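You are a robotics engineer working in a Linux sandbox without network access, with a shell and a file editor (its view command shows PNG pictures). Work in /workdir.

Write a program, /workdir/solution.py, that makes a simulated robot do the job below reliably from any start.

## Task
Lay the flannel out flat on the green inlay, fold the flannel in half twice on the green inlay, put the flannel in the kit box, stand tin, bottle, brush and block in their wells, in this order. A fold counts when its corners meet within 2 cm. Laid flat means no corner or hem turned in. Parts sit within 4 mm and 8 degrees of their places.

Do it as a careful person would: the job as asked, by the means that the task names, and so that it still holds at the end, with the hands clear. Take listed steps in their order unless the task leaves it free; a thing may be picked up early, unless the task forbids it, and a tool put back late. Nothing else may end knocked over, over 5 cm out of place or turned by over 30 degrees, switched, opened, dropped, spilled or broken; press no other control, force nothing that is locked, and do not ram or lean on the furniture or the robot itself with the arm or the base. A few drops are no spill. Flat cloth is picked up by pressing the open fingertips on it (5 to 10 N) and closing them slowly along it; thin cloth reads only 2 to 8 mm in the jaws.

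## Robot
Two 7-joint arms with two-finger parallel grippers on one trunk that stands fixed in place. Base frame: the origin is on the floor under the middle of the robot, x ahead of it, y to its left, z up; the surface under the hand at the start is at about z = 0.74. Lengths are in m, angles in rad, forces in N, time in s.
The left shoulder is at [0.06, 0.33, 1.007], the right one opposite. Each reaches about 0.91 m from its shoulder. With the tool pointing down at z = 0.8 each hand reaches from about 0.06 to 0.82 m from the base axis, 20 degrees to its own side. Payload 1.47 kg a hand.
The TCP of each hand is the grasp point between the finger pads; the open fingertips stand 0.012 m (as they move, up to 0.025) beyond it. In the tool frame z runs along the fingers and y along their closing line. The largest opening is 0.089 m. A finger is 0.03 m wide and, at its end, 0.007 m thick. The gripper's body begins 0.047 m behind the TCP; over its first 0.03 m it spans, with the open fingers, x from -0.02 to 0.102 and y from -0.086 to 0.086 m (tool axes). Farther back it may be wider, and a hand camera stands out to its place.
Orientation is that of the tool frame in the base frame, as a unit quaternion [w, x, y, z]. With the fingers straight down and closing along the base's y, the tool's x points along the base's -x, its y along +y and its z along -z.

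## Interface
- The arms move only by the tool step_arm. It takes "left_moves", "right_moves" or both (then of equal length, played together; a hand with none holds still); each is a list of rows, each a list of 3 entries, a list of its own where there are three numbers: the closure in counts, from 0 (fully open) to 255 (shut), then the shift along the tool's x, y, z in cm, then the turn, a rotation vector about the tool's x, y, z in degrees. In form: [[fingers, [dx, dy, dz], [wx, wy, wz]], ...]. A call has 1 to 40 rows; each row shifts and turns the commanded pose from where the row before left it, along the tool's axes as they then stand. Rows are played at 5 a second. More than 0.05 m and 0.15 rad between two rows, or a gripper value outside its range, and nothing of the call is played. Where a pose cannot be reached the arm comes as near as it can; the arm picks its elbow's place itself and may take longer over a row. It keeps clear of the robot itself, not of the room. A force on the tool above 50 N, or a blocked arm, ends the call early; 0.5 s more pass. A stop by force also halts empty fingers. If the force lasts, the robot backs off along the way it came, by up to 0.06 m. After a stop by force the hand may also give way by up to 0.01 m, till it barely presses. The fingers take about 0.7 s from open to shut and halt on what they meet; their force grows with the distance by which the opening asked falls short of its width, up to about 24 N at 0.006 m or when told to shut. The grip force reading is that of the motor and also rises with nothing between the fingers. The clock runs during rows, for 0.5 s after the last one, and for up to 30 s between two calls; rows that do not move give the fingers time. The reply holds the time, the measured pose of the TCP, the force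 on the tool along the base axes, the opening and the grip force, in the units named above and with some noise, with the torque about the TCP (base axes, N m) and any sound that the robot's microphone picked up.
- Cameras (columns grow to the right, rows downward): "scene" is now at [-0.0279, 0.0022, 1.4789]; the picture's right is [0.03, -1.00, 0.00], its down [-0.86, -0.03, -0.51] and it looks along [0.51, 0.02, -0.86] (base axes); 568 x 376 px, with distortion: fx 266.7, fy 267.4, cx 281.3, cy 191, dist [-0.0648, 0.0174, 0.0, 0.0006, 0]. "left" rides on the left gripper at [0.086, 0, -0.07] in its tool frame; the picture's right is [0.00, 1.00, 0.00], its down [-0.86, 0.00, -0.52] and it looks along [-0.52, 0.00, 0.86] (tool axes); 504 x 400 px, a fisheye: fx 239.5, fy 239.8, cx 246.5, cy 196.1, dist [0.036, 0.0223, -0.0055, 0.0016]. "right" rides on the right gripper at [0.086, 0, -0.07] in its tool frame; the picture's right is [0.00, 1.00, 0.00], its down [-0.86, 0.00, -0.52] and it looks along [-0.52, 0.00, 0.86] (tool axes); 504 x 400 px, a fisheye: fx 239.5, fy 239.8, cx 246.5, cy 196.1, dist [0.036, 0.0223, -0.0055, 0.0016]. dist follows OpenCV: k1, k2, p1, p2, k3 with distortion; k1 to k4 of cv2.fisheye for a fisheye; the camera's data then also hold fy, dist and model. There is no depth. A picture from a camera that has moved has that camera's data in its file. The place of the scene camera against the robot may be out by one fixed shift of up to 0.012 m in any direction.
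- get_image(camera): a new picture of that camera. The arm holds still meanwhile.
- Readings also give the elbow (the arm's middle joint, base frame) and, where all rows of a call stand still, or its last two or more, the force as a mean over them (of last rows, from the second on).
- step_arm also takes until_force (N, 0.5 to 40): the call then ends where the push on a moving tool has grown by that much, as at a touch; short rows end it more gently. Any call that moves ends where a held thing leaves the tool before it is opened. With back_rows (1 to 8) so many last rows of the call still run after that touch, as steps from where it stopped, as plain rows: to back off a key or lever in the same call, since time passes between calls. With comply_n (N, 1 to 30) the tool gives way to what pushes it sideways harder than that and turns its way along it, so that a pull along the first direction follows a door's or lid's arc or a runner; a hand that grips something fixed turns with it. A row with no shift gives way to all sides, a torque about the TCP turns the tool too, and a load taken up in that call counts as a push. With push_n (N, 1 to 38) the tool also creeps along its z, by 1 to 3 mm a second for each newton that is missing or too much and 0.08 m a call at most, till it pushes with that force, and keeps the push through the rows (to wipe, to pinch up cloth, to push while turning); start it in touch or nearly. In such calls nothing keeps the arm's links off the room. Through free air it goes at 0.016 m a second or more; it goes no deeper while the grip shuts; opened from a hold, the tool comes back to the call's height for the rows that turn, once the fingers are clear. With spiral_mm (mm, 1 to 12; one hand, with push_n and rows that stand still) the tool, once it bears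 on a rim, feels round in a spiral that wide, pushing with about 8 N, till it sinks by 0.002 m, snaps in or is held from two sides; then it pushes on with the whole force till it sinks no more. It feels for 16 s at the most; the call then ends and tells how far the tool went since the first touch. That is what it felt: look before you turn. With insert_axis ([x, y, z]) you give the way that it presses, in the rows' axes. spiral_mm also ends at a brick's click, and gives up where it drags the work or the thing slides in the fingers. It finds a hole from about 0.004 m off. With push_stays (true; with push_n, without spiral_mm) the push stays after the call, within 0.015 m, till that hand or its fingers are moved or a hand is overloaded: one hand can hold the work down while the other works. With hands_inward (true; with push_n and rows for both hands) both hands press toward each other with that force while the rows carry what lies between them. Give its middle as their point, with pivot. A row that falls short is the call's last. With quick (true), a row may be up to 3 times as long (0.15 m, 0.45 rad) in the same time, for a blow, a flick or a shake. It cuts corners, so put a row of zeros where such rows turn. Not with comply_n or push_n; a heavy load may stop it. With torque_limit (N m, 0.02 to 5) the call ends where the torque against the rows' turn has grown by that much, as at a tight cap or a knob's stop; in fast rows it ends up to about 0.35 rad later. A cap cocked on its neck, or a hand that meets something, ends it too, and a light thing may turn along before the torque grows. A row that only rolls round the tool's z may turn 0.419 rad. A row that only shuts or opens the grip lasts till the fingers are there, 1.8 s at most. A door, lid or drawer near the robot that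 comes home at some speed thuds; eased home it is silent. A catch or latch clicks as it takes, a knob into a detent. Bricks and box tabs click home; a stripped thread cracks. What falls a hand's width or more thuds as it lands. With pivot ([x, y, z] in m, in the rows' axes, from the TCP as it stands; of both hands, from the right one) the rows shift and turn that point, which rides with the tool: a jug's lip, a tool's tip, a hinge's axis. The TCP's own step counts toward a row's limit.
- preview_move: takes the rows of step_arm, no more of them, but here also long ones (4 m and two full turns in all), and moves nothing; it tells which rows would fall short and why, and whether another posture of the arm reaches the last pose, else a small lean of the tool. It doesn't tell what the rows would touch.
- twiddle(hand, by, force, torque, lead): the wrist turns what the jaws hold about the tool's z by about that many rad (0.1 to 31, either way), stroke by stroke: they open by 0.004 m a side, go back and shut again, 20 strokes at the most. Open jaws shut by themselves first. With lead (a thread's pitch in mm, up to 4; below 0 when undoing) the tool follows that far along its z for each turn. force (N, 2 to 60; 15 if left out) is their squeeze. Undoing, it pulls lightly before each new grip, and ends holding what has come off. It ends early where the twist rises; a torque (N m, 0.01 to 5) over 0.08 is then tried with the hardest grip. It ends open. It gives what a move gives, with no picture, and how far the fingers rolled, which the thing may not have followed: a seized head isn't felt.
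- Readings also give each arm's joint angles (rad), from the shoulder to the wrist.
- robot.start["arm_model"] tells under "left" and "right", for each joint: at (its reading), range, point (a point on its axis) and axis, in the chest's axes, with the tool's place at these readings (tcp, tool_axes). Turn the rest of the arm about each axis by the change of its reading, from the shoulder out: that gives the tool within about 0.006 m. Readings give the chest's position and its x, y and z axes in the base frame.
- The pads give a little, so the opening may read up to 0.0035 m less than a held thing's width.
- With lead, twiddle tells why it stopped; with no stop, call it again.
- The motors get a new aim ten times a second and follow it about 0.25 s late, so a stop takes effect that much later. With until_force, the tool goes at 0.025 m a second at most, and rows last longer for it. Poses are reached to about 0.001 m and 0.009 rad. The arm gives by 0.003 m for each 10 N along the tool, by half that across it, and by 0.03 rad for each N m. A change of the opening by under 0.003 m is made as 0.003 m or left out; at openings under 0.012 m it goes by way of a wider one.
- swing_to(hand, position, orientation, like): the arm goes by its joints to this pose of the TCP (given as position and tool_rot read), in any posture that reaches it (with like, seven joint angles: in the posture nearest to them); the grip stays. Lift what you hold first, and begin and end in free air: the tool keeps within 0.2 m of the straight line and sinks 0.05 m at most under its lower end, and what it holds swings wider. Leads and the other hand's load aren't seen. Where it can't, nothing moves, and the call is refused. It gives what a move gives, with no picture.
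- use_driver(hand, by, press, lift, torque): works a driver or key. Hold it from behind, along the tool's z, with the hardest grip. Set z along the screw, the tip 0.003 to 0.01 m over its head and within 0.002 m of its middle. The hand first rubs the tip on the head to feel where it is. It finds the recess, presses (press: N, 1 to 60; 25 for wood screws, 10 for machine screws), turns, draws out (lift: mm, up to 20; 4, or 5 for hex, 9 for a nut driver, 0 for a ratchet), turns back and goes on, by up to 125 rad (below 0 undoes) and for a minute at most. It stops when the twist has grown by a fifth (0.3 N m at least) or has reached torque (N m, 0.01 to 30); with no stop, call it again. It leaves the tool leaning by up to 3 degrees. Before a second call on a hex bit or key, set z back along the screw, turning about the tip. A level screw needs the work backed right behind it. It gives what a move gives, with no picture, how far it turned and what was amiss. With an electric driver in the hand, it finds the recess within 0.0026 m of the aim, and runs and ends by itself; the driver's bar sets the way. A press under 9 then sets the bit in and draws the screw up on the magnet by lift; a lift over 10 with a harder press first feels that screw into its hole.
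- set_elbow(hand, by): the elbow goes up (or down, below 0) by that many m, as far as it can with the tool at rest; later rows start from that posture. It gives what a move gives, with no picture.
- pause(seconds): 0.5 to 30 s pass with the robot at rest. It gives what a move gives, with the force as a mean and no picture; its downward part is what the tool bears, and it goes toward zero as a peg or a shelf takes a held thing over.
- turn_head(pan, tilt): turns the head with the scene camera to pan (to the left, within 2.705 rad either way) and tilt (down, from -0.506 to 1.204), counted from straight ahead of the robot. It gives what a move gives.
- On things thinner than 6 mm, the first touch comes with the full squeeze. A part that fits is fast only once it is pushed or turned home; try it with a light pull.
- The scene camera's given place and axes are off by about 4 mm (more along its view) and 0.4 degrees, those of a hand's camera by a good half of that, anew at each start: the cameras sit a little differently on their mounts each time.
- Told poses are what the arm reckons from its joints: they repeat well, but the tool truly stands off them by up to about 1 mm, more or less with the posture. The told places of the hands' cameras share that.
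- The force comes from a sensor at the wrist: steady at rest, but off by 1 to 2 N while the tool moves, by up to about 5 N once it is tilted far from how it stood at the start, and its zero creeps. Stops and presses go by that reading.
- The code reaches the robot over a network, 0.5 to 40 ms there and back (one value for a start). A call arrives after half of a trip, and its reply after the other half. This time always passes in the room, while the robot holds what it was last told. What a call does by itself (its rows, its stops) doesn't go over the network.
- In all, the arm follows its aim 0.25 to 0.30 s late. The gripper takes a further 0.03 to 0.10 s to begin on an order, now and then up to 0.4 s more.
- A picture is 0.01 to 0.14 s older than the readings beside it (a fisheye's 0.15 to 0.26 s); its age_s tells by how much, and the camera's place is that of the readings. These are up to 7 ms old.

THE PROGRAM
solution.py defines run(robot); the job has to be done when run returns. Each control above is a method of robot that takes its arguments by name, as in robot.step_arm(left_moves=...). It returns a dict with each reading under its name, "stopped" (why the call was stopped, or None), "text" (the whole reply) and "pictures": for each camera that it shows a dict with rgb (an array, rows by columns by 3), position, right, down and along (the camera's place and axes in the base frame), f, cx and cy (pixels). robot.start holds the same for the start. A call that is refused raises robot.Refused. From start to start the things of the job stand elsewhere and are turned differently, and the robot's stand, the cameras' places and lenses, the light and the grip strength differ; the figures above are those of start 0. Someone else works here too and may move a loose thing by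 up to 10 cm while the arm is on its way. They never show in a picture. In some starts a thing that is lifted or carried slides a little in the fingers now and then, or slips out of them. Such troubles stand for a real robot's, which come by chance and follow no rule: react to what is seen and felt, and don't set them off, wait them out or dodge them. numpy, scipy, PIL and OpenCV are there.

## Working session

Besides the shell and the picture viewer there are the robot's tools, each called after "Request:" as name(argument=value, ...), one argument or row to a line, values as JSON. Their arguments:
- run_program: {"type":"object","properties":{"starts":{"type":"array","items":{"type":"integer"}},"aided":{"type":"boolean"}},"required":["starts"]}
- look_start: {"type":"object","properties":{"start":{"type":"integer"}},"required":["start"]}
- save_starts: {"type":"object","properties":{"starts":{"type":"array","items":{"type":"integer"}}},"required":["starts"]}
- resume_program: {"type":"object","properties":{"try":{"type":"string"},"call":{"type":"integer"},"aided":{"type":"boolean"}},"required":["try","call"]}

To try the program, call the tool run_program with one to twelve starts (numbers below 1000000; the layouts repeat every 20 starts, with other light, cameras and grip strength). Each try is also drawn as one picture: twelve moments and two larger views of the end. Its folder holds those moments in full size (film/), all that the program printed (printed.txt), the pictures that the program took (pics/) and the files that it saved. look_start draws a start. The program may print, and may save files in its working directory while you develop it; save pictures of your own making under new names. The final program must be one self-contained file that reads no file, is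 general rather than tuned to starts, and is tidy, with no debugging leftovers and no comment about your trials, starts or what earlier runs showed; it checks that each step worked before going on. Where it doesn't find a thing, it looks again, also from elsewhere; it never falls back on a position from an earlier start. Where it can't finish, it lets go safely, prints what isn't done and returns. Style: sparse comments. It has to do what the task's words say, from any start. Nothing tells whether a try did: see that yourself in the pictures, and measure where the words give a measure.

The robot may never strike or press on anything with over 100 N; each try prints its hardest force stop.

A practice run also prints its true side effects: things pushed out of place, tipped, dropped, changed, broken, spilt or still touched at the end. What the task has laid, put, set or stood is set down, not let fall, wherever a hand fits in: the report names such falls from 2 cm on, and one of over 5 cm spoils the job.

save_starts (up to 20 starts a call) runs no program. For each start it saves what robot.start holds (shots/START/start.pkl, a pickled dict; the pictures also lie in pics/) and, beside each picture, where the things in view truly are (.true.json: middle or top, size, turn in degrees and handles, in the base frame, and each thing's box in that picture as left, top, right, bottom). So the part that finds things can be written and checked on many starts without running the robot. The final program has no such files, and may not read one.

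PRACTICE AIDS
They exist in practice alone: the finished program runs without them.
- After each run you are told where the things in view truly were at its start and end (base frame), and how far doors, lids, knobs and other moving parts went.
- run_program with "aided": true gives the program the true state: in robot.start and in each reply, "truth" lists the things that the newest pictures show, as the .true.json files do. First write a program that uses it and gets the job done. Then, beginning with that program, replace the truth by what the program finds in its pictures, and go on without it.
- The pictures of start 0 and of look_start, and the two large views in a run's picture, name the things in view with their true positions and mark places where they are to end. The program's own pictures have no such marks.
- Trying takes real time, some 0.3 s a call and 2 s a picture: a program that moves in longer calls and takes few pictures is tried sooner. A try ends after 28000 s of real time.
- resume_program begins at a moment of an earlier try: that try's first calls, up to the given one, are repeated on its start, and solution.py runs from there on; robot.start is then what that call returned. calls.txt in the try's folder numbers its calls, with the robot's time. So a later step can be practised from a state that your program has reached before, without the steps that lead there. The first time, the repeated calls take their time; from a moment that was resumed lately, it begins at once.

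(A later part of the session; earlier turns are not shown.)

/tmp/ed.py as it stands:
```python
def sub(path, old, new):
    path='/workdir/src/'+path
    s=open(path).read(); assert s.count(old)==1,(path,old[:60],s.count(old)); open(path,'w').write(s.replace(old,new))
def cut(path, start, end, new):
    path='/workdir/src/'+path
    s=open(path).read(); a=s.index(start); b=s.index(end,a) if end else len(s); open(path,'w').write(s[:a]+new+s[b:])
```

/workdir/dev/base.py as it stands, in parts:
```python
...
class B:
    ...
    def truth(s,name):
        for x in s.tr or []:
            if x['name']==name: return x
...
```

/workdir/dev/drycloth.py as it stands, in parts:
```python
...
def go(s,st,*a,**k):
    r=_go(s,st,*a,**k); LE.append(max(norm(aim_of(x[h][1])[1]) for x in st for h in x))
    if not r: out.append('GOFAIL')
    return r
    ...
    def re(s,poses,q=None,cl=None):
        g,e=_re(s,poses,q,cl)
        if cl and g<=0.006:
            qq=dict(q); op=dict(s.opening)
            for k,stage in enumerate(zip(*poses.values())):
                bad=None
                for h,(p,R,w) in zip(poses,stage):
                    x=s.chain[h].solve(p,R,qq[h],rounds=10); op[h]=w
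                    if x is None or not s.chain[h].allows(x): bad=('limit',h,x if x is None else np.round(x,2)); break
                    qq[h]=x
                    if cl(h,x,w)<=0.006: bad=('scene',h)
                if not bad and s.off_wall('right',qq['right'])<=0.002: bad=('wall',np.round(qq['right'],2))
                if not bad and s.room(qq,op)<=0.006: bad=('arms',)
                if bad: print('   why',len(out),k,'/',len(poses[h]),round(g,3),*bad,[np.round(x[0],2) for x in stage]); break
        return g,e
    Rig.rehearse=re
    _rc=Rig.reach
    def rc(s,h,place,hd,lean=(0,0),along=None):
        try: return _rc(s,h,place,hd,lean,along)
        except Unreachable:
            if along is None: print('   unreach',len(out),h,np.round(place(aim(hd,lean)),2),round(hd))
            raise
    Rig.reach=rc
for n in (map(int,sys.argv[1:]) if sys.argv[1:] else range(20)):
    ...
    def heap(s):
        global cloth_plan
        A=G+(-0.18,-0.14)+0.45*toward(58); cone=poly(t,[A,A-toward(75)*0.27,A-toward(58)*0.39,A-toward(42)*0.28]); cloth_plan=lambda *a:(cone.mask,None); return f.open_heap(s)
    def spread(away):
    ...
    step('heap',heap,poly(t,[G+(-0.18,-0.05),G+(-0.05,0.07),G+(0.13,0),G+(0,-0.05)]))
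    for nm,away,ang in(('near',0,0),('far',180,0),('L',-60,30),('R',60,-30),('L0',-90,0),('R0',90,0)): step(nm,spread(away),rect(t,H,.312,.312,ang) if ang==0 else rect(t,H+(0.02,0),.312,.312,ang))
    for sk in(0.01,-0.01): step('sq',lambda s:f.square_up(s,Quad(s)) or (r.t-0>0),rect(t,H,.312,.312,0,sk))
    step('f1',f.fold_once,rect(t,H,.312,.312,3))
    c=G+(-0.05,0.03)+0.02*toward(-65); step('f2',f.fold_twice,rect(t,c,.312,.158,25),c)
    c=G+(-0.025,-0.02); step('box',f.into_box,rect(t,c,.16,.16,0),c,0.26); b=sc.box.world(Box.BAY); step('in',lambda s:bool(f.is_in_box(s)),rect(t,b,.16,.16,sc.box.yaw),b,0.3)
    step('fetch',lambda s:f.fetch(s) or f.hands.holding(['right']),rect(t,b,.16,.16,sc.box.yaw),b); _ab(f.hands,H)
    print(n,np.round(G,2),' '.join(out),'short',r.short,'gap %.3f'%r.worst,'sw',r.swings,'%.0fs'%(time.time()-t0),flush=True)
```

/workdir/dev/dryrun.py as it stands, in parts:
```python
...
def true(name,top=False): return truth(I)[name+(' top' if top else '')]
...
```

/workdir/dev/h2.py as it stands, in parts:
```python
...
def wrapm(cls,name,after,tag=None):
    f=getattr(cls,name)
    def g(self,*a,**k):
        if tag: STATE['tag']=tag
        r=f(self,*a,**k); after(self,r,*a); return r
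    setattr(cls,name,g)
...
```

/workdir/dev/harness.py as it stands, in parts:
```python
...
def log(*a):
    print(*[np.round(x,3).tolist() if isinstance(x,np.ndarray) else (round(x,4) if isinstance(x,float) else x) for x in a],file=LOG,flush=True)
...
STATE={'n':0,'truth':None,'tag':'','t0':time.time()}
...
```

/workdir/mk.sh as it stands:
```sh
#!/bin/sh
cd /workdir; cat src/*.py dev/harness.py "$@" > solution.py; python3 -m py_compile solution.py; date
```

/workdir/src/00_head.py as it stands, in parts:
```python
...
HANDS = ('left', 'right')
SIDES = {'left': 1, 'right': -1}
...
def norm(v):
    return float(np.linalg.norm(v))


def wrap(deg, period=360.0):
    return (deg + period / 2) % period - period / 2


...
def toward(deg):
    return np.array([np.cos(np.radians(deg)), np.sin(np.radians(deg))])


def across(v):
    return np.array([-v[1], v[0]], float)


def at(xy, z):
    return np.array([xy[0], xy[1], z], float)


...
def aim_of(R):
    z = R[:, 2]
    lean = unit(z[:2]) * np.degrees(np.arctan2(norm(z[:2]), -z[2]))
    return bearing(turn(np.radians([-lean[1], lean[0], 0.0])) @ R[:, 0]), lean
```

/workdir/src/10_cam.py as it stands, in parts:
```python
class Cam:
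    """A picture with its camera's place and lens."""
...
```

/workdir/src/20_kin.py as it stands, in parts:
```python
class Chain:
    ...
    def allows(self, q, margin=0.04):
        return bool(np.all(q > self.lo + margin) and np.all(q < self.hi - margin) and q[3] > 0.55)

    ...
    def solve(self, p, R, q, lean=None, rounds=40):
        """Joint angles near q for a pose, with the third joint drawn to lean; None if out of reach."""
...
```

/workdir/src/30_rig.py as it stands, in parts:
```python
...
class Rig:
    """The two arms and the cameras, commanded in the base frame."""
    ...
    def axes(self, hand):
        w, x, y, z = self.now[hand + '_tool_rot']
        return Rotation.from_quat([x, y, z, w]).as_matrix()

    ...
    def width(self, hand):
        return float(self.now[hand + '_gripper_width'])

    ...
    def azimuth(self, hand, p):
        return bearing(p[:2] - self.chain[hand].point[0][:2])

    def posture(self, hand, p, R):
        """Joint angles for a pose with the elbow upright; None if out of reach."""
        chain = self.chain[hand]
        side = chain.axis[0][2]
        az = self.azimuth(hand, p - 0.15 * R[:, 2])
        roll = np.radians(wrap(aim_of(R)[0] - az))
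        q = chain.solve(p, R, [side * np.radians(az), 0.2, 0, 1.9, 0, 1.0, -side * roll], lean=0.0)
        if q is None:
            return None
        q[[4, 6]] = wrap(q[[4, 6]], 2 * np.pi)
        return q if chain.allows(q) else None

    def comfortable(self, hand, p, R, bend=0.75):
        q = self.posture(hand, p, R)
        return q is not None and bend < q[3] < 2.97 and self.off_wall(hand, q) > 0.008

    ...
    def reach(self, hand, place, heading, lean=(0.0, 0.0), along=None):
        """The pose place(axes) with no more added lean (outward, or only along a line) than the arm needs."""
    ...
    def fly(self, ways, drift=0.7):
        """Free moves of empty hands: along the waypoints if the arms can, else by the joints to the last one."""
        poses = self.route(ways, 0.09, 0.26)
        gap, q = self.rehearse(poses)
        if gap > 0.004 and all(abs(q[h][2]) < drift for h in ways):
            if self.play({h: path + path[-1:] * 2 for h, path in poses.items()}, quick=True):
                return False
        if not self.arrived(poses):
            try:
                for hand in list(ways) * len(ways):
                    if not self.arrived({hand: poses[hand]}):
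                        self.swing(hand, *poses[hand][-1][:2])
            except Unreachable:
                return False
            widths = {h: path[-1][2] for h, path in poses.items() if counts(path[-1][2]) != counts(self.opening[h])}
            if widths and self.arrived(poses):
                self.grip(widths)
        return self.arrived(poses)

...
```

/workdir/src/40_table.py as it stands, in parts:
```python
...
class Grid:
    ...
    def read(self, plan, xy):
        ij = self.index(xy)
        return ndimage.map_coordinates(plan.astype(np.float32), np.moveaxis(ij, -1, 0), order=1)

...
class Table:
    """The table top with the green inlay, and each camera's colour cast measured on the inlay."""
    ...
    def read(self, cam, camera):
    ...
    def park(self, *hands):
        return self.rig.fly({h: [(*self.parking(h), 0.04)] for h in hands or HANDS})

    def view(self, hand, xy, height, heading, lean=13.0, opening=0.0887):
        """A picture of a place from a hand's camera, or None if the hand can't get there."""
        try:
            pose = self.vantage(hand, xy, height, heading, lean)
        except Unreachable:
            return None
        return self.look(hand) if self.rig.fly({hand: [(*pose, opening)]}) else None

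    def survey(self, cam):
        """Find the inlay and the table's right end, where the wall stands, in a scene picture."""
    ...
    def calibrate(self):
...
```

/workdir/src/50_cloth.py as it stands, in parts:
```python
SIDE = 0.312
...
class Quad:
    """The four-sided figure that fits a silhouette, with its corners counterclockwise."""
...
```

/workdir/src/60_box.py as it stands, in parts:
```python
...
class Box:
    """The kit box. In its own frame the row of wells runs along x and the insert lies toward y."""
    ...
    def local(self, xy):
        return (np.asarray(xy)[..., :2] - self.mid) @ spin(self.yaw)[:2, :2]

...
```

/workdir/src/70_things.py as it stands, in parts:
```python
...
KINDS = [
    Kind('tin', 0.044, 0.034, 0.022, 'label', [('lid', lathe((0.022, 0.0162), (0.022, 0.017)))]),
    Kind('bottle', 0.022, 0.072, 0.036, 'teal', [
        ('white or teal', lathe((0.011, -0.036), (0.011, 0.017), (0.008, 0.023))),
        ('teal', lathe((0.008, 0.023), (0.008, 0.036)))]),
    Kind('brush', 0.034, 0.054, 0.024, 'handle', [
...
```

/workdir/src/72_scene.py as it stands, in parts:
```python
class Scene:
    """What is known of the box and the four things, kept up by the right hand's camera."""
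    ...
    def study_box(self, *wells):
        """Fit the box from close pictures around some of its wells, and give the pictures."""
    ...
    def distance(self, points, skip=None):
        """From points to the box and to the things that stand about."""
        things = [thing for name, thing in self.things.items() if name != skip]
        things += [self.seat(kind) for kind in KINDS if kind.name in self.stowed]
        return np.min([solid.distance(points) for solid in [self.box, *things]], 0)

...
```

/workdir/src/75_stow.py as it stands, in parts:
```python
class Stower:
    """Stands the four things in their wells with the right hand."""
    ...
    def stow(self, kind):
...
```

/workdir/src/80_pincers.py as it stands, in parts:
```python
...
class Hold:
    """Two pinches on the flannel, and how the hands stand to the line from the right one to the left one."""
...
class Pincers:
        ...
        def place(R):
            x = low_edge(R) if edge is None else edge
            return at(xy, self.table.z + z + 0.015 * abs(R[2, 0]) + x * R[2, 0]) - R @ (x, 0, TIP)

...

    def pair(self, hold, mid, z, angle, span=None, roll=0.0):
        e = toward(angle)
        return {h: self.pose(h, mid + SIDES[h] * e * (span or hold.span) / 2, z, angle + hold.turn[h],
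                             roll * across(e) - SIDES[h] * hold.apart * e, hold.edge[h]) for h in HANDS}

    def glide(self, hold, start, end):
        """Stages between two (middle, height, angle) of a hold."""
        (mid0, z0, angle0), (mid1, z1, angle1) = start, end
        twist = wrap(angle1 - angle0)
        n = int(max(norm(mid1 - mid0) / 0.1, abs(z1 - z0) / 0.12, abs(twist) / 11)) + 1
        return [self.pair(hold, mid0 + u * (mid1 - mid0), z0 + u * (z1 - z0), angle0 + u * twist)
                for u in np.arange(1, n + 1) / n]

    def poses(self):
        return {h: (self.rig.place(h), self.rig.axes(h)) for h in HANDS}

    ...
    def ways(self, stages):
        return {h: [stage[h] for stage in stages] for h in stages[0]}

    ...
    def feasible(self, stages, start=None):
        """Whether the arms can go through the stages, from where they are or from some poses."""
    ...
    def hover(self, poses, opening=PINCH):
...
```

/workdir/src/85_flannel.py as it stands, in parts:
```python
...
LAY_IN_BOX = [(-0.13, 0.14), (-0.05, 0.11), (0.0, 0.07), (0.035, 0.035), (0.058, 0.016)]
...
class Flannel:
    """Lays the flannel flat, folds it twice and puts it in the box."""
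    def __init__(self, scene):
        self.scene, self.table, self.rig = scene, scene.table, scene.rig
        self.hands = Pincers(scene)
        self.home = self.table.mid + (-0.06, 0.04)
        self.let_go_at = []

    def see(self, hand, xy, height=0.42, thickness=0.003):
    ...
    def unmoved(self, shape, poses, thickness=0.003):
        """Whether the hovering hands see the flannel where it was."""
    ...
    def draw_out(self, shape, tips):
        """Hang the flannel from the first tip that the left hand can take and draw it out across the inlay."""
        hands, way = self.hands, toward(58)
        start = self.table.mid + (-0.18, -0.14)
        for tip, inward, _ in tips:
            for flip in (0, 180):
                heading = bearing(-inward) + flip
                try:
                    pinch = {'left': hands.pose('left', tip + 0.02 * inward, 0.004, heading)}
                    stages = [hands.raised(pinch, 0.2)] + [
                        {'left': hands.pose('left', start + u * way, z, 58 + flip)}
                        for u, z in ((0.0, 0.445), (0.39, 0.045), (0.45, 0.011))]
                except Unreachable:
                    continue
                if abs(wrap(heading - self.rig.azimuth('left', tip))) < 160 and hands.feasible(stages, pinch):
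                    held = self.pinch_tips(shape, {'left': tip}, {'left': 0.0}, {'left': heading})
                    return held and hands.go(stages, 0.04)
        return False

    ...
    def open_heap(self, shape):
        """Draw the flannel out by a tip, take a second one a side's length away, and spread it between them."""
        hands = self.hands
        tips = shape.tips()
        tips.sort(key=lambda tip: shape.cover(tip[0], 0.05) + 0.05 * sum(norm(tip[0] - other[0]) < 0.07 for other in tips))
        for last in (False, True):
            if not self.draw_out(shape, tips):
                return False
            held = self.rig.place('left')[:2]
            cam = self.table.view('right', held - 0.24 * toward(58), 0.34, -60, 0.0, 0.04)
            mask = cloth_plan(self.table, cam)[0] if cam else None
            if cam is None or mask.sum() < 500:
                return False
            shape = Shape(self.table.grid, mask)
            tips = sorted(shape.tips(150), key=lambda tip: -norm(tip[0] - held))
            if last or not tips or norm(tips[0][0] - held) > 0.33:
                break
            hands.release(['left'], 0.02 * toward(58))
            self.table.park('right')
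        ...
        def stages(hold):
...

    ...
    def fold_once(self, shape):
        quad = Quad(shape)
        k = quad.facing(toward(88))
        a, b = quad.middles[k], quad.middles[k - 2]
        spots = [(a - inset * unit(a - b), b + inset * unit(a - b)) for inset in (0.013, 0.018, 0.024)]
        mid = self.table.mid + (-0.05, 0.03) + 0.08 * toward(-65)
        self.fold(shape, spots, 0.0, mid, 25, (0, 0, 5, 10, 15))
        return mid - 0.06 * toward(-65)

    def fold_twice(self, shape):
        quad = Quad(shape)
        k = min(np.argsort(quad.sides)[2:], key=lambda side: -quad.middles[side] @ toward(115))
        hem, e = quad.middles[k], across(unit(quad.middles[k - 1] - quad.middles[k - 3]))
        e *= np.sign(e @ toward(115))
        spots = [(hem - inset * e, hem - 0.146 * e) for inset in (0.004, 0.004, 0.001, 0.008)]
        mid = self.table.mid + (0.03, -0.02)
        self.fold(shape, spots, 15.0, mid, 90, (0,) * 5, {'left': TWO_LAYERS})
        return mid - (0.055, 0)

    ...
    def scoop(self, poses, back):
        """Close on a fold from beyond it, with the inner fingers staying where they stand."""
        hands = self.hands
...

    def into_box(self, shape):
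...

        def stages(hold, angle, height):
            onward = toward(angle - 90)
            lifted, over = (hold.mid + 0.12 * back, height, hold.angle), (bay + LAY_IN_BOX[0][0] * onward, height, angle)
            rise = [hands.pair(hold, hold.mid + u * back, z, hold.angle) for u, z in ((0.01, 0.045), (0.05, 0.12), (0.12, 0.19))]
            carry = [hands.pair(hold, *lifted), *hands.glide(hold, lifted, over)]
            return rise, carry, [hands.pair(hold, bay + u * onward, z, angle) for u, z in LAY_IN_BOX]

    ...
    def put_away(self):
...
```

```bash
cd /workdir && python3 - <<'E'
exec(open('/tmp/ed.py').read())
cut('30_rig.py',"    def posture(self","    def comfortable(",'''    def elbow_turn(self, hand, p, R):
        """The third joint's angle: the right arm reaches left partly by it, to keep its elbow off the wall."""
        return 0.5 * np.radians(max(self.azimuth(hand, p - 0.15 * R[:, 2]), 0.0)) if hand == 'right' else 0.0

    def posture(self, hand, p, R):
        """Joint angles for a pose with the elbow up; None if out of reach."""
        chain = self.chain[hand]
        side = chain.axis[0][2]
        az = self.azimuth(hand, p - 0.15 * R[:, 2])
        roll, third = np.radians(wrap(aim_of(R)[0] - az)), self.elbow_turn(hand, p, R)
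        q = chain.solve(p, R, [side * np.radians(az) - third, 0.2, third, 1.9, 0, 1.0, -side * roll], lean=third)
        if q is None:
            return None
        q[[4, 6]] = wrap(q[[4, 6]], 2 * np.pi)
        return q if chain.allows(q) else None

''')
sub('30_rig.py',"all(abs(q[h][2]) < drift for h in ways)","all(abs(q[h][2] - self.elbow_turn(h, *poses[h][-1][:2])) < drift for h in ways)")
E
WHY=1 timeout 570 python3 dev/drycloth.py 8 6 13 9 14 2>&1 | cut -c1-230 | awk '{k=$1$2$7; c[k]++; if(c[k]<=2||$1~/^[0-9]/)print}'
```

```text
   unreach 4 left [0.3  0.2  0.77] 150
   unreach 4 left [0.3  0.2  0.77] 150
   unreach 5 right [0.61 0.37 0.77] -180
   unreach 5 right [0.61 0.37 0.77] 0
   unreach 5 right [0.61 0.37 0.77] -180
   unreach 5 right [0.61 0.37 0.77] 0
   unreach 6 left [0.38 0.19 0.94] 160
   unreach 6 left [0.38 0.19 0.94] 160
   why 7 2 / 3 -1.0 limit right [ 0.26  0.69  0.45  1.67 -0.44  0.35 -3.03] [array([0.33, 0.38, 0.86]), array([0.61, 0.11, 0.86])]
   why 11 18 / 31 -0.004 wall [ 0.26 -0.67  0.11  2.48  0.33  1.27  1.78] [array([ 0.32, -0.04,  1.03]), array([ 0.32, -0.16,  1.03])]
   why 11 18 / 29 -0.0 wall [ 0.24 -0.74  0.08  2.63  0.33  1.21  1.7 ] [array([ 0.3 , -0.06,  0.99]), array([ 0.31, -0.19,  0.99])]
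   unreach 14 right [0.47 0.34 1.18] 27
8 [0.53 0.2 ] heap(0,41s) near(29,21s) far(2,18s) L(29,22s) R(29,22s) L0 FALSE(0,0s) R0(26,23s) sq(0,11s) sq(0,11s) f1(14,17s) f2(14,19s) box(14,17s) in(0,0s) fetch(0,11s) short 0 gap 0.004 sw 17 11s
  DRY swing refused right -0.011
   unreach 3 right [0.76 0.13 1.11] 90
   unreach 3 right [0.76 0.13 1.11] -90
   unreach 3 right [0.76 0.13 1.11] 90
   unreach 3 right [0.76 0.13 1.11] -90
   unreach 15 right [0.56 0.35 1.18] 14
6 [0.62 0.21] heap FALSE(0,20s) near(44,22s) far(29,22s) L FALSE(0,0s) R(44,23s) L0 FALSE(0,0s) R0(44,21s) sq(0,11s) sq(0,11s) f1(17,17s) f2(20,19s) ABANDON box(0,0s) in(0,0s) fetch(0,11s) short 0 gap 0.021 sw 15 20s
   why 7 1 / 3 -1.0 limit right [ 0.41  0.77  0.4   1.5  -0.37  0.73 -3.02] [array([0.27, 0.37, 0.82]), array([0.56, 0.12, 0.82])]
13 [0.48 0.21] heap(0,41s) near(20,21s) far(0,21s) L(20,18s) R(20,22s) L0 FALSE(0,0s) R0(20,22s) sq(0,11s) sq(0,11s) f1(14,17s) f2(14,16s) ABANDON box(0,0s) in(0,0s) fetch(0,11s) short 0 gap 0.012 sw 13 9s
9 [0.51 0.2 ] heap(0,41s) near(26,21s) far(0,18s) L(26,22s) R(26,22s) L0 FALSE(0,0s) R0(26,22s) sq(0,11s) sq(0,11s) f1(14,17s) f2(14,16s) box(14,17s) in(0,0s) fetch(0,11s) short 0 gap 0.005 sw 14 10s
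  DRY swing refused right -0.01
14 [0.53 0.19] heap FALSE(0,20s) near(26,18s) far(0,18s) L(26,18s) R(26,20s) L0 FALSE(0,0s) R0(26,22s) sq(0,11s) sq(0,11s) f1(14,17s) f2(14,16s) box(14,17s) in(0,0s) fetch(0,11s) short 0 gap 0.021 sw 8 10s
```

```bash
cd /workdir && python3 - <<'E'
exec(open('/tmp/ed.py').read())
sub('85_flannel.py',"""        self.home = self.table.mid + (-0.06, 0.04)
        self.let_go_at = []
""","""        self.home = self.work_place()
        self.let_go_at = []

    def work_place(self):
        \"\"\"The middle of the flat flannel: as near to the right hand as the things beside the inlay allow.\"\"\"
        edge = np.array([(x, -SIDE / 2, self.table.z + 0.02) for x in np.linspace(-0.17, 0.19, 19)])
        for dy in np.arange(-0.03, 0.0701, 0.01):
            home = self.table.mid + (-0.06, dy)
            if self.scene.distance(edge + at(home, 0)).min() > 0.055:
                break
        return home
""")
sub('85_flannel.py',"start = self.table.mid + (-0.18, -0.14)","start = self.home + (-0.12, -0.16)")
sub('85_flannel.py',"mid = self.table.mid + (-0.05, 0.03) + 0.08 * toward(-65)","mid = self.home + (0.01, 0) + 0.06 * toward(-65)")
sub('85_flannel.py',"mid = self.table.mid + (0.03, -0.02)","mid = self.home + (0.09, -0.05)")
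s=open('/workdir/dev/drycloth.py').read()
s=s.replace("A=G+(-0.18,-0.14)","A=H+(-0.12,-0.16)").replace("c=G+(-0.05,0.03)+0.02*toward(-65)","c=H+(0.01,0)").replace("c=G+(-0.025,-0.02)","c=H+(0.035,-0.05)").replace("print(n,np.round(G,2),","print(n,np.round(G,2),round(H[1]-G[1],2),").replace("('L0',-90,0),('R0',90,0)","")
s=s.replace("print('   why',","print('   why',n,").replace("print('   unreach',","print('   unreach',n,")
open('/workdir/dev/drycloth.py','w').write(s)
E
WHY=1 timeout 570 python3 dev/drycloth.py 6 13 14 2>&1 | cut -c1-230 | awk '{k=$1$2$3$8; c[k]++; if(c[k]<=3||$1~/^[0-9]/)print}'
```

```text
  DRY short right [0.696 0.009 0.874] 85.0 [ 0.34  1.17  0.49  0.55 -0.41  1.45 -0.89]
  DRY short right [0.696 0.05  0.876] 90.0 [ 0.39  1.2   0.36  0.49 -0.16  1.37 -1.04]
   unreach 6 4 left [0.4  0.14 0.77] 150
   unreach 6 4 left [0.4  0.14 0.77] 150
   why 6 9 19 / 32 -0.002 wall [ 0.25 -0.31 -0.1   2.2   0.24  1.24  1.57] [array([ 0.43, -0.1 ,  1.03]), array([ 0.44, -0.22,  1.03])]
   why 6 9 19 / 30 0.0 wall [ 0.21 -0.33 -0.14  2.33  0.24  1.15  1.47] [array([ 0.42, -0.13,  0.99]), array([ 0.43, -0.25,  0.99])]
   why 6 9 20 / 30 0.003 wall [ 0.17 -0.34 -0.17  2.42  0.23  1.09  1.38] [array([ 0.41, -0.16,  0.96]), array([ 0.42, -0.28,  0.96])]
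   unreach 6 13 right [0.56 0.28 1.18] 14
6 [0.62 0.21] -0.03 heap(2,41s) near(38,22s) far(11,17s) L(38,18s) R(38,22s) sq(0,11s) sq(0,11s) f1(17,17s) f2(16,15s) ABANDON box(0,0s) in(0,0s) fetch(0,11s) short 2 gap 0.010 sw 10 11s
   why 13 4 3 / 29 -1.0 limit left [ 0.69 -0.74 -0.07  2.85 -0.06  1.04 -3.07] [array([0.26, 0.18, 0.9 ]), array([0.51, 0.01, 0.9 ])]
   why 13 4 3 / 29 -1.0 limit left [ 0.69 -0.74 -0.07  2.85 -0.06  1.04 -3.07] [array([0.26, 0.18, 0.9 ]), array([0.51, 0.01, 0.9 ])]
   why 13 5 1 / 3 -1.0 limit right [ 0.26  0.59  0.41  1.92 -0.41  0.29 -3.03] [array([0.27, 0.32, 0.82]), array([0.56, 0.07, 0.82])]
   why 13 9 13 / 27 -0.013 wall [ 0.34 -0.55  0.18  2.4   0.36  1.19  1.88] [array([0.32, 0.02, 1.03]), array([ 0.33, -0.1 ,  1.03])]
   why 13 9 13 / 25 -0.011 wall [ 0.32 -0.63  0.14  2.57  0.36  1.14  1.77] [array([ 0.31, -0.02,  0.99]), array([ 0.32, -0.14,  0.99])]
   why 13 9 13 / 25 -0.011 wall [ 0.32 -0.61  0.15  2.64  0.39  1.05  1.74] [array([ 0.31, -0.02,  0.96]), array([ 0.32, -0.14,  0.96])]
13 [0.48 0.21] -0.01 heap(0,41s) near(17,22s) far(0,18s) L(17,18s) R(17,20s) sq(0,11s) sq(0,11s) f1(14,17s) f2(14,16s) ABANDON box(0,0s) in(0,0s) fetch(0,13s) short 0 gap 0.018 sw 9 6s
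  DRY swing refused right -0.011
   unreach 14 4 left [0.3  0.19 0.77] 150
   unreach 14 4 left [0.3  0.19 0.77] 150
   why 14 5 2 / 3 -1.0 limit right [ 0.24  0.66  0.46  1.72 -0.43  0.33 -3.04] [array([0.32, 0.37, 0.86]), array([0.61, 0.1 , 0.86])]
   why 14 9 17 / 28 0.001 wall [ 0.32 -0.77  0.18  2.55  0.34  1.2   2.2 ] [array([ 0.34, -0.02,  1.03]), array([ 0.3 , -0.13,  1.03])]
   why 14 9 16 / 26 0.001 wall [ 0.32 -0.76  0.2   2.66  0.37  1.08  2.18] [array([ 0.34, -0.02,  0.99]), array([ 0.3 , -0.13,  0.99])]
   why 14 9 16 / 26 0.003 wall [ 0.33 -0.74  0.22  2.73  0.4   0.99  2.15] [array([ 0.34, -0.02,  0.96]), array([ 0.3 , -0.13,  0.96])]
14 [0.53 0.19] 0.04 heap FALSE(0,20s) near(26,18s) far(0,18s) L(26,18s) R(26,20s) sq(0,11s) sq(0,11s) f1(14,17s) f2(14,16s) box(14,16s) in(0,0s) fetch(0,11s) short 0 gap 0.011 sw 6 6s
```

```bash
cd /workdir && python3 - <<'E'
exec(open('/tmp/ed.py').read())
cut('85_flannel.py',"        def stages(hold, angle, height):","            except Unreachable:\n                continue\n            if hands.go(rise, 0.03) and hands.go(carry",'''        def stages(hold, angle, height, roll):
            onward = toward(angle - 90)
            lifted, over = (hold.mid + 0.1 * back, height, hold.angle), (bay + LAY_IN_BOX[0][0] * onward, height, angle)
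            rise = [hands.pair(hold, hold.mid + u * back, z, hold.angle) for u, z in ((0.01, 0.045), (0.05, 0.12), (0.1, 0.19))]
            carry = [hands.pair(hold, *lifted, roll=roll), *hands.glide(hold, lifted, over, roll)]
            lay = [hands.pair(hold, bay + u * onward, z, angle, roll=roll * share)
                   for (u, z), share in zip(LAY_IN_BOX, (1.0, 0.8, 0.6, 0.4, 0.3))]
            return rise, carry, lay

        square = wrap(box.yaw - 85, 90) + 85
        for way in itertools.product(square + np.array([0, 5, -5, 10, -10]), (0.26, 0.22), (0, 15, 30, 40)):
            try:
                if not hands.feasible(sum(stages(Hold(poses, 15.0), *way), []), poses):
                    continue
                if not hands.hover(poses, 0.036) or not self.unmoved(shape, poses, 0.008):
                    return
                self.scoop(poses, back)
                hold = Hold(hands.poses(), 15.0)
                hold.span -= 0.004
                rise, carry, lay = stages(hold, *way)
''')
sub('80_pincers.py',"def glide(self, hold, start, end):","def glide(self, hold, start, end, roll=0.0):")
sub('80_pincers.py',"angle0 + u * twist)\n","angle0 + u * twist, roll=roll)\n")
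s=open('/workdir/dev/drycloth.py').read()
s=s.replace("    Rig.rehearse=re\n","""    Rig.rehearse=re
    _fl=Rig.fly
    def fl(s,ways,**k):
        a={h:(np.round(s.place(h),2),round(aim_of(s.axes(h))[0])) for h in HANDS}; x=_fl(s,ways,**k)
        if not x: print('   nofly',n,len(out),a,{h:(np.round(w[-1][0],2),round(aim_of(w[-1][1])[0])) for h,w in ways.items()})
        return x
    Rig.fly=fl
""")
open('/workdir/dev/drycloth.py','w').write(s)
E
WHY=1 timeout 570 python3 dev/drycloth.py 6 13 14 2>&1 | grep -E "^[0-9]|nofly" | cut -c1-230
```

```text
6 [0.62 0.21] -0.03 heap(2,41s) near(38,22s) far(11,17s) L(38,18s) R(38,22s) sq(0,11s) sq(0,11s) f1(17,17s) f2(16,15s) box(21,18s) in(0,0s) fetch(0,11s) short 2 gap 0.010 sw 10 10s
13 [0.48 0.21] -0.01 heap(0,41s) near(17,22s) far(0,18s) L(17,18s) R(17,20s) sq(0,11s) sq(0,11s) f1(14,17s) f2(14,16s) box(21,22s) in(0,0s) fetch(0,11s) short 0 gap 0.018 sw 11 5s
   nofly 14 0 {'left': (array([0.58, 0.46, 0.78]), 58), 'right': (array([ 0.43, -0.12,  0.99]), -30)} {'right': (array([0.45, 0.32, 1.04]), -60)}
14 [0.53 0.19] 0.04 heap FALSE(0,20s) near(26,18s) far(0,18s) L(26,18s) R(26,20s) sq(0,11s) sq(0,11s) f1(14,17s) f2(14,16s) box(21,17s) in(0,0s) fetch(0,11s) short 0 gap 0.011 sw 6 6s
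```

```bash
cd /workdir && python3 - <<'E'
exec(open('/tmp/ed.py').read())
sub('85_flannel.py',"""            cam = self.table.view('right', held - 0.24 * toward(58), 0.34, -60, 0.0, 0.04)
""","""            views = (self.table.view('right', held + offset, 0.34, -45, 0.0, 0.04) for offset in ((-0.11, -0.33), (-0.1, -0.38)))
            cam = next(filter(None, views), None)
""")
E
(timeout 570 python3 dev/drycloth.py 0 1 2 3 4 5 7 8 9 2>&1 | cut -c1-200 > /tmp/o1 & timeout 570 python3 dev/drycloth.py 10 11 12 14 15 16 17 18 19 2>&1 | cut -c1-200 > /tmp/o2; wait); cat /tmp/o1 /tmp/o2 | grep -v "swing refused" | sed 's/,[0-9]*s)/)/g'; timeout 300 python3 dev/plancheck.py | grep -c NONE
```

```text
0 [0.47 0.1 ] -0.01 heap(0) near(8) far(0) L(5) R(5) sq(0) sq(0) f1(14) f2(14) box(14) in(0) fetch(0) short 0 gap 0.021 sw 14 3s
1 [0.48 0.16] 0.0 heap(0) near(14) far(0) L(14) R(14) sq(0) sq(0) f1(14) f2(14) box(14) in(0) fetch(0) short 0 gap 0.026 sw 15 4s
2 [0.52 0.05] -0.03 heap(8) near(8) far(0) L(8) R(8) sq(0) sq(0) f1(15) f2(14) box(14) in(0) fetch(0) short 0 gap 0.040 sw 10 4s
3 [0.47 0.15] 0.0 heap(0) near(17) far(0) L(14) R(14) sq(0) sq(0) f1(14) f2(14) ABANDON box(0) in(0) fetch(0) short 0 gap 0.024 sw 13 8s
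4 [0.48 0.09] 0.06 heap(0) near(14) far(0) L(11) R(11) sq(0) sq(0) f1(14) f2(14) box(14) in(0) fetch(0) short 0 gap 0.026 sw 15 4s
5 [0.58 0.05] -0.03 heap(14) near(17) far(0) L(17) R(17) sq(0) sq(0) f1(28) f2(14) box(23) in(0) fetch(0) short 0 gap 0.016 sw 4 6s
7 [0.47 0.16] 0.02 heap(0) near(20) far(0) L(20) R(20) sq(0) sq(0) f1(14) f2(14) box(14) in(0) fetch(0) short 0 gap 0.023 sw 15 4s
8 [0.53 0.2 ] -0.02 heap(0) near(23) far(0) L(23) R(23) sq(0) sq(0) f1(14) f2(14) box(21) in(0) fetch(0) short 0 gap 0.020 sw 12 5s
9 [0.51 0.2 ] 0.01 heap(0) near(23) far(0) L(23) R(23) sq(0) sq(0) f1(14) f2(14) box(21) in(0) fetch(0) short 0 gap 0.018 sw 12 5s
10 [0.53 0.15] 0.04 heap(0) near(23) far(0) L(23) R(23) sq(0) sq(0) f1(14) f2(14) box(14) in(0) fetch(0) short 0 gap 0.018 sw 12 5s
11 [0.46 0.14] 0.01 heap(0) near(23) far(0) L(20) R(20) sq(0) sq(0) f1(14) f2(14) box(14) in(0) fetch(0) short 0 gap 0.022 sw 14 4s
12 [0.47 0.15] 0.07 heap(0) near(20) far(0) L(20) R(17) sq(0) sq(0) f1(14) f2(14) box(21) in(0) fetch(0) short 0 gap 0.012 sw 11 5s
14 [0.53 0.19] 0.04 heap(0) near(26) far(0) L(26) R(26) sq(0) sq(0) f1(14) f2(14) box(21) in(0) fetch(0) short 0 gap 0.011 sw 7 6s
15 [0.52 0.09] 0.01 heap(0) near(14) far(0) L(14) R(14) sq(0) sq(0) f1(14) f2(14) box(29) in(0) fetch(0) short 0 gap 0.040 sw 14 4s
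16 [0.57 0.15] -0.03 heap(0) near(23) far(0) L(23) R(23) sq(0) sq(0) f1(14) f2(14) box(35) in(0) fetch(0) short 0 gap 0.040 sw 13 6s
17 [0.47 0.15] 0.02 heap(0) near(23) far(0) L(20) R(20) sq(0) sq(0) f1(14) f2(14) box(14) in(0) fetch(0) short 0 gap 0.022 sw 15 4s
18 [0.47 0.14] -0.01 heap(0) near(17) far(0) L(14) R(14) sq(0) sq(0) f1(14) f2(14) box(21) in(0) fetch(0) short 0 gap 0.024 sw 15 3s
19 [0.51 0.15] 0.02 heap(0) near(20) far(0) L(20) R(17) sq(0) sq(0) f1(14) f2(14) box(14) in(0) fetch(0) short 0 gap 0.023 sw 13 5s
0
```

```bash
cd /workdir && WHY=1 timeout 570 python3 dev/drycloth.py 3 2>&1 | grep -E " 3 9 " | cut -c1-230 | head -20; python3 -c "
exec(open('/workdir/dev/off.py').read())
for n in (3,): print({k:(v.get('centre') or v.get('top'),v.get('yaw'),v.get('tilt')) for k,v in truth(n).items()})"
```

```text
   unreach 3 9 right [ 0.37 -0.4   0.8 ] -115
   unreach 3 9 right [ 0.34 -0.39  0.84] -115
   unreach 3 9 right [ 0.35 -0.39  0.84] -115
   unreach 3 9 right [ 0.35 -0.39  0.84] -115
   unreach 3 9 right [ 0.37 -0.4   0.8 ] -115
   unreach 3 9 right [ 0.34 -0.39  0.84] -115
   unreach 3 9 right [ 0.35 -0.39  0.84] -115
   unreach 3 9 right [ 0.35 -0.39  0.84] -115
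   unreach 3 9 right [ 0.35 -0.39  0.84] -110
   unreach 3 9 right [ 0.35 -0.39  0.84] -110
   unreach 3 9 right [ 0.35 -0.39  0.84] -110
   unreach 3 9 right [ 0.36 -0.39  0.84] -110
   unreach 3 9 right [ 0.35 -0.39  0.84] -110
   unreach 3 9 right [ 0.35 -0.39  0.84] -110
   unreach 3 9 right [ 0.35 -0.39  0.84] -110
   unreach 3 9 right [ 0.36 -0.39  0.84] -110
   why 3 9 29 / 37 -1.0 limit right [ 0.26 -0.51 -0.8   3.17  0.02 -0.    1.53] [array([ 0.42, -0.29,  0.81]), array([ 0.35, -0.4 ,  0.81])]
   unreach 3 9 right [ 0.37 -0.41  0.8 ] -120
   unreach 3 9 right [ 0.37 -0.41  0.8 ] -120
   unreach 3 9 right [ 0.3  -0.37  0.87] -120
{'flannel': ([0.432, 0.085, 0.758], None, None), 'green inlay': ([0.47, 0.15, 0.74], -90.0, None), 'kit box top': ([0.366, -0.334, 0.746], -25.0, None), 'kit box': ([0.38, -0.304, 0.755], -25.0, 0), 'polish tin': ([0.608, -0.277, 0.763], -91.0, 0), 'cleaner bottle': ([0.577, -0.347, 0.782], 173.0, 0), 'round brush': ([0.608, -0.205, 0.773], -91.0, 0), 'buffing block': ([0.597, -0.08, 0.77], -178.0, 0), 'small goods board': ([0.608, -0.241, 0.743], -91.0, 0)}
```

```bash
cd /workdir && python3 - <<'E'
exec(open('/tmp/ed.py').read())
sub('80_pincers.py',"def pair(self, hold, mid, z, angle, span=None, roll=0.0):\n","def pair(self, hold, mid, z, angle, span=None, roll=0.0, sway=0.0):\n        \"\"\"Both hands' poses in a hold, their wrists leaning ahead by roll and to the left by sway.\"\"\"\n")
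sub('80_pincers.py',"roll * across(e) - SIDES[h] * hold.apart * e, hold.edge[h])","roll * across(e) - (SIDES[h] * hold.apart + sway) * e, hold.edge[h])")
sub('80_pincers.py',"def glide(self, hold, start, end, roll=0.0):","def glide(self, hold, start, end, **lean):")
sub('80_pincers.py',"roll=roll)\n","**lean)\n")
sub('85_flannel.py',"def stages(hold, angle, height, roll):","def stages(hold, angle, height, sway, roll):")
sub('85_flannel.py',"carry = [hands.pair(hold, *lifted, roll=roll), *hands.glide(hold, lifted, over, roll)]","carry = [hands.pair(hold, *lifted, roll=roll), *hands.glide(hold, lifted, over, roll=roll, sway=sway)]")
sub('85_flannel.py',"roll=roll * share)","roll=roll * share, sway=sway)")
sub('85_flannel.py',"(0.26, 0.22), (0, 15, 30, 40))","(0.26, 0.22), (0, 10, 18), (0, 15, 30, 40))")
E
timeout 570 python3 dev/drycloth.py 3 2>&1 | cut -c1-230
cat > src/90_run.py <<'E'
def run(robot):
    rig = Rig(robot)
    table = Table(rig)
    table.survey(table.read(Cam(robot.start['pictures']['scene']), 'scene'))
    table.calibrate()
    scene = Scene(table)
    scene.survey([kind.name for kind in KINDS])
    try:
        Flannel(scene).put_away()
        if ITEMS:
            table.park('left')
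            scene.survey([kind.name for kind in KINDS])
            scene.study_box('tin')
            for kind in KINDS:
                Stower(scene).stow(kind)
    except Trouble as trouble:
        print('Not done:', trouble)
    table.park()
E
cat > dev/h3.py <<'E'
def qs(s):
    q=Quad(s); return 'area %.2f sides %s diag %s blunt %.0f stray %.0f'%(s.area/SIDE**2,np.round(q.sides*1e3).astype(int).tolist(),np.round(q.diagonals*1e3).astype(int).tolist(),q.blunt*1e3,q.stray*1e3)
def tc():
    f=true('flannel')
    if not f: return ''
    C=np.array(f['own_corners']); D=np.round(1e3*np.array([norm(C[i]-C[j]) for i,j in((0,1),(1,2),(2,3),(3,0),(0,2),(1,3))])).astype(int).tolist()
    return '| open %s d %s'%(f['lies_open'],D)
wrapm(Flannel,'overview',lambda s,r,*a:log('VIEW',STATE['n'],qs(r),tc()),'over')
wrapm(Flannel,'closer',lambda s,r,sh,h,tip:r[1] is None and log('GONE',h,tip),'close')
wrapm(Flannel,'unmoved',lambda s,r,*a:r or log('MOVED'),'hover')
wrapm(Flannel,'draw_out',lambda s,r,*a:(STATE.update(tag='cone'),log('DRAW',STATE['n'],r)))
wrapm(Flannel,'plan_spread',lambda s,r,*a:log('SPREAD',r and (np.round(r[0]['left'],2).tolist(),np.round(r[0]['right'],2).tolist(),[round(x) for x in r[2].values()],r[3])))
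wrapm(Flannel,'hang_and_lay',lambda s,r,*a:log('LAID',STATE['n'],r,round(norm(np.subtract(*s.let_go_at)),3) if r else ''))
for nm in('square_up','fetch','flatten','fold','into_box'): wrapm(Flannel,nm,lambda s,r,*a,nm=nm:log(nm.upper(),STATE['n'],r if isinstance(r,bool) else ''))
wrapm(Flannel,'is_folded',lambda s,r,sh,k:log('FOLDED',k,r))
wrapm(Flannel,'is_in_box',lambda s,r,sh:log('INBOX',r,np.abs(s.scene.box.local(sh.line)-Box.BAY).max(0)))
wrapm(Pincers,'abandon',lambda s,r,*a:log('ABANDON',STATE['n']))
wrapm(Pincers,'pinch',lambda s,r,t,*a:log('PINCH',STATE['n'],r,[s.rig.width(h) for h in t[0]]))
wrapm(Pincers,'go',lambda s,r,*a:r or log('GOFAIL',STATE['n'],[s.rig.width(h) for h in HANDS]))
wrapm(Table,'fit_mounts',lambda *a:0); STATE['tag']='cal'
_run=run
def run(robot):
    STATE['truth']=robot.start.get('truth')
    try: _run(robot)
    except Exception:
        import traceback; log('CRASH',traceback.format_exc()); print('crash')
    log('END',STATE['n'],round(time.time()-STATE['t0']))
E
echo "ITEMS=False" > dev/noitems.py; echo "ITEMS=True" > dev/items.py; ./mk.sh dev/h2.py dev/h3.py dev/noitems.py
```

```text
3 [0.47 0.15] 0.0 heap(0,42s) near(17,22s) far(0,21s) L(14,17s) R(14,21s) sq(0,11s) sq(0,11s) f1(14,17s) f2(14,19s) box(24,18s) in(0,0s) fetch(0,11s) short 0 gap 0.024 sw 14 4s
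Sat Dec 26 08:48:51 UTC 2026
```

```bash
cd /workdir && wc -l src/*.py dev/*.py && cat mk.sh
```

```text
    78 src/00_head.py
    67 src/10_cam.py
    50 src/20_kin.py
   237 src/30_rig.py
   210 src/40_table.py
    83 src/50_cloth.py
   110 src/60_box.py
   195 src/70_things.py
   132 src/72_scene.py
   260 src/75_stow.py
   163 src/80_pincers.py
   376 src/85_flannel.py
    18 src/90_run.py
    93 dev/base.py
    54 dev/cam.py
    35 dev/dry.py
    74 dev/drycloth.py
    11 dev/dryrun.py
    18 dev/e1.py
    16 dev/e10.py
    42 dev/e11.py
    46 dev/e12.py
    64 dev/e13.py
    75 dev/e14.py
    22 dev/e15.py
    14 dev/e16.py
    10 dev/e17.py
    30 dev/e2.py
    17 dev/e3.py
    54 dev/e4.py
    89 dev/e5.py
    39 dev/e6.py
    27 dev/e7.py
    23 dev/e8.py
    26 dev/e9.py
    24 dev/h2.py
    27 dev/h3.py
    47 dev/harness.py
     1 dev/items.py
    45 dev/kin.py
     1 dev/noitems.py
    35 dev/off.py
    20 dev/p1.py
    27 dev/plancheck.py
    30 dev/tools.py
  3115 total
#!/bin/sh
cd /workdir; cat src/*.py dev/harness.py "$@" > solution.py; python3 -m py_compile solution.py; date
```

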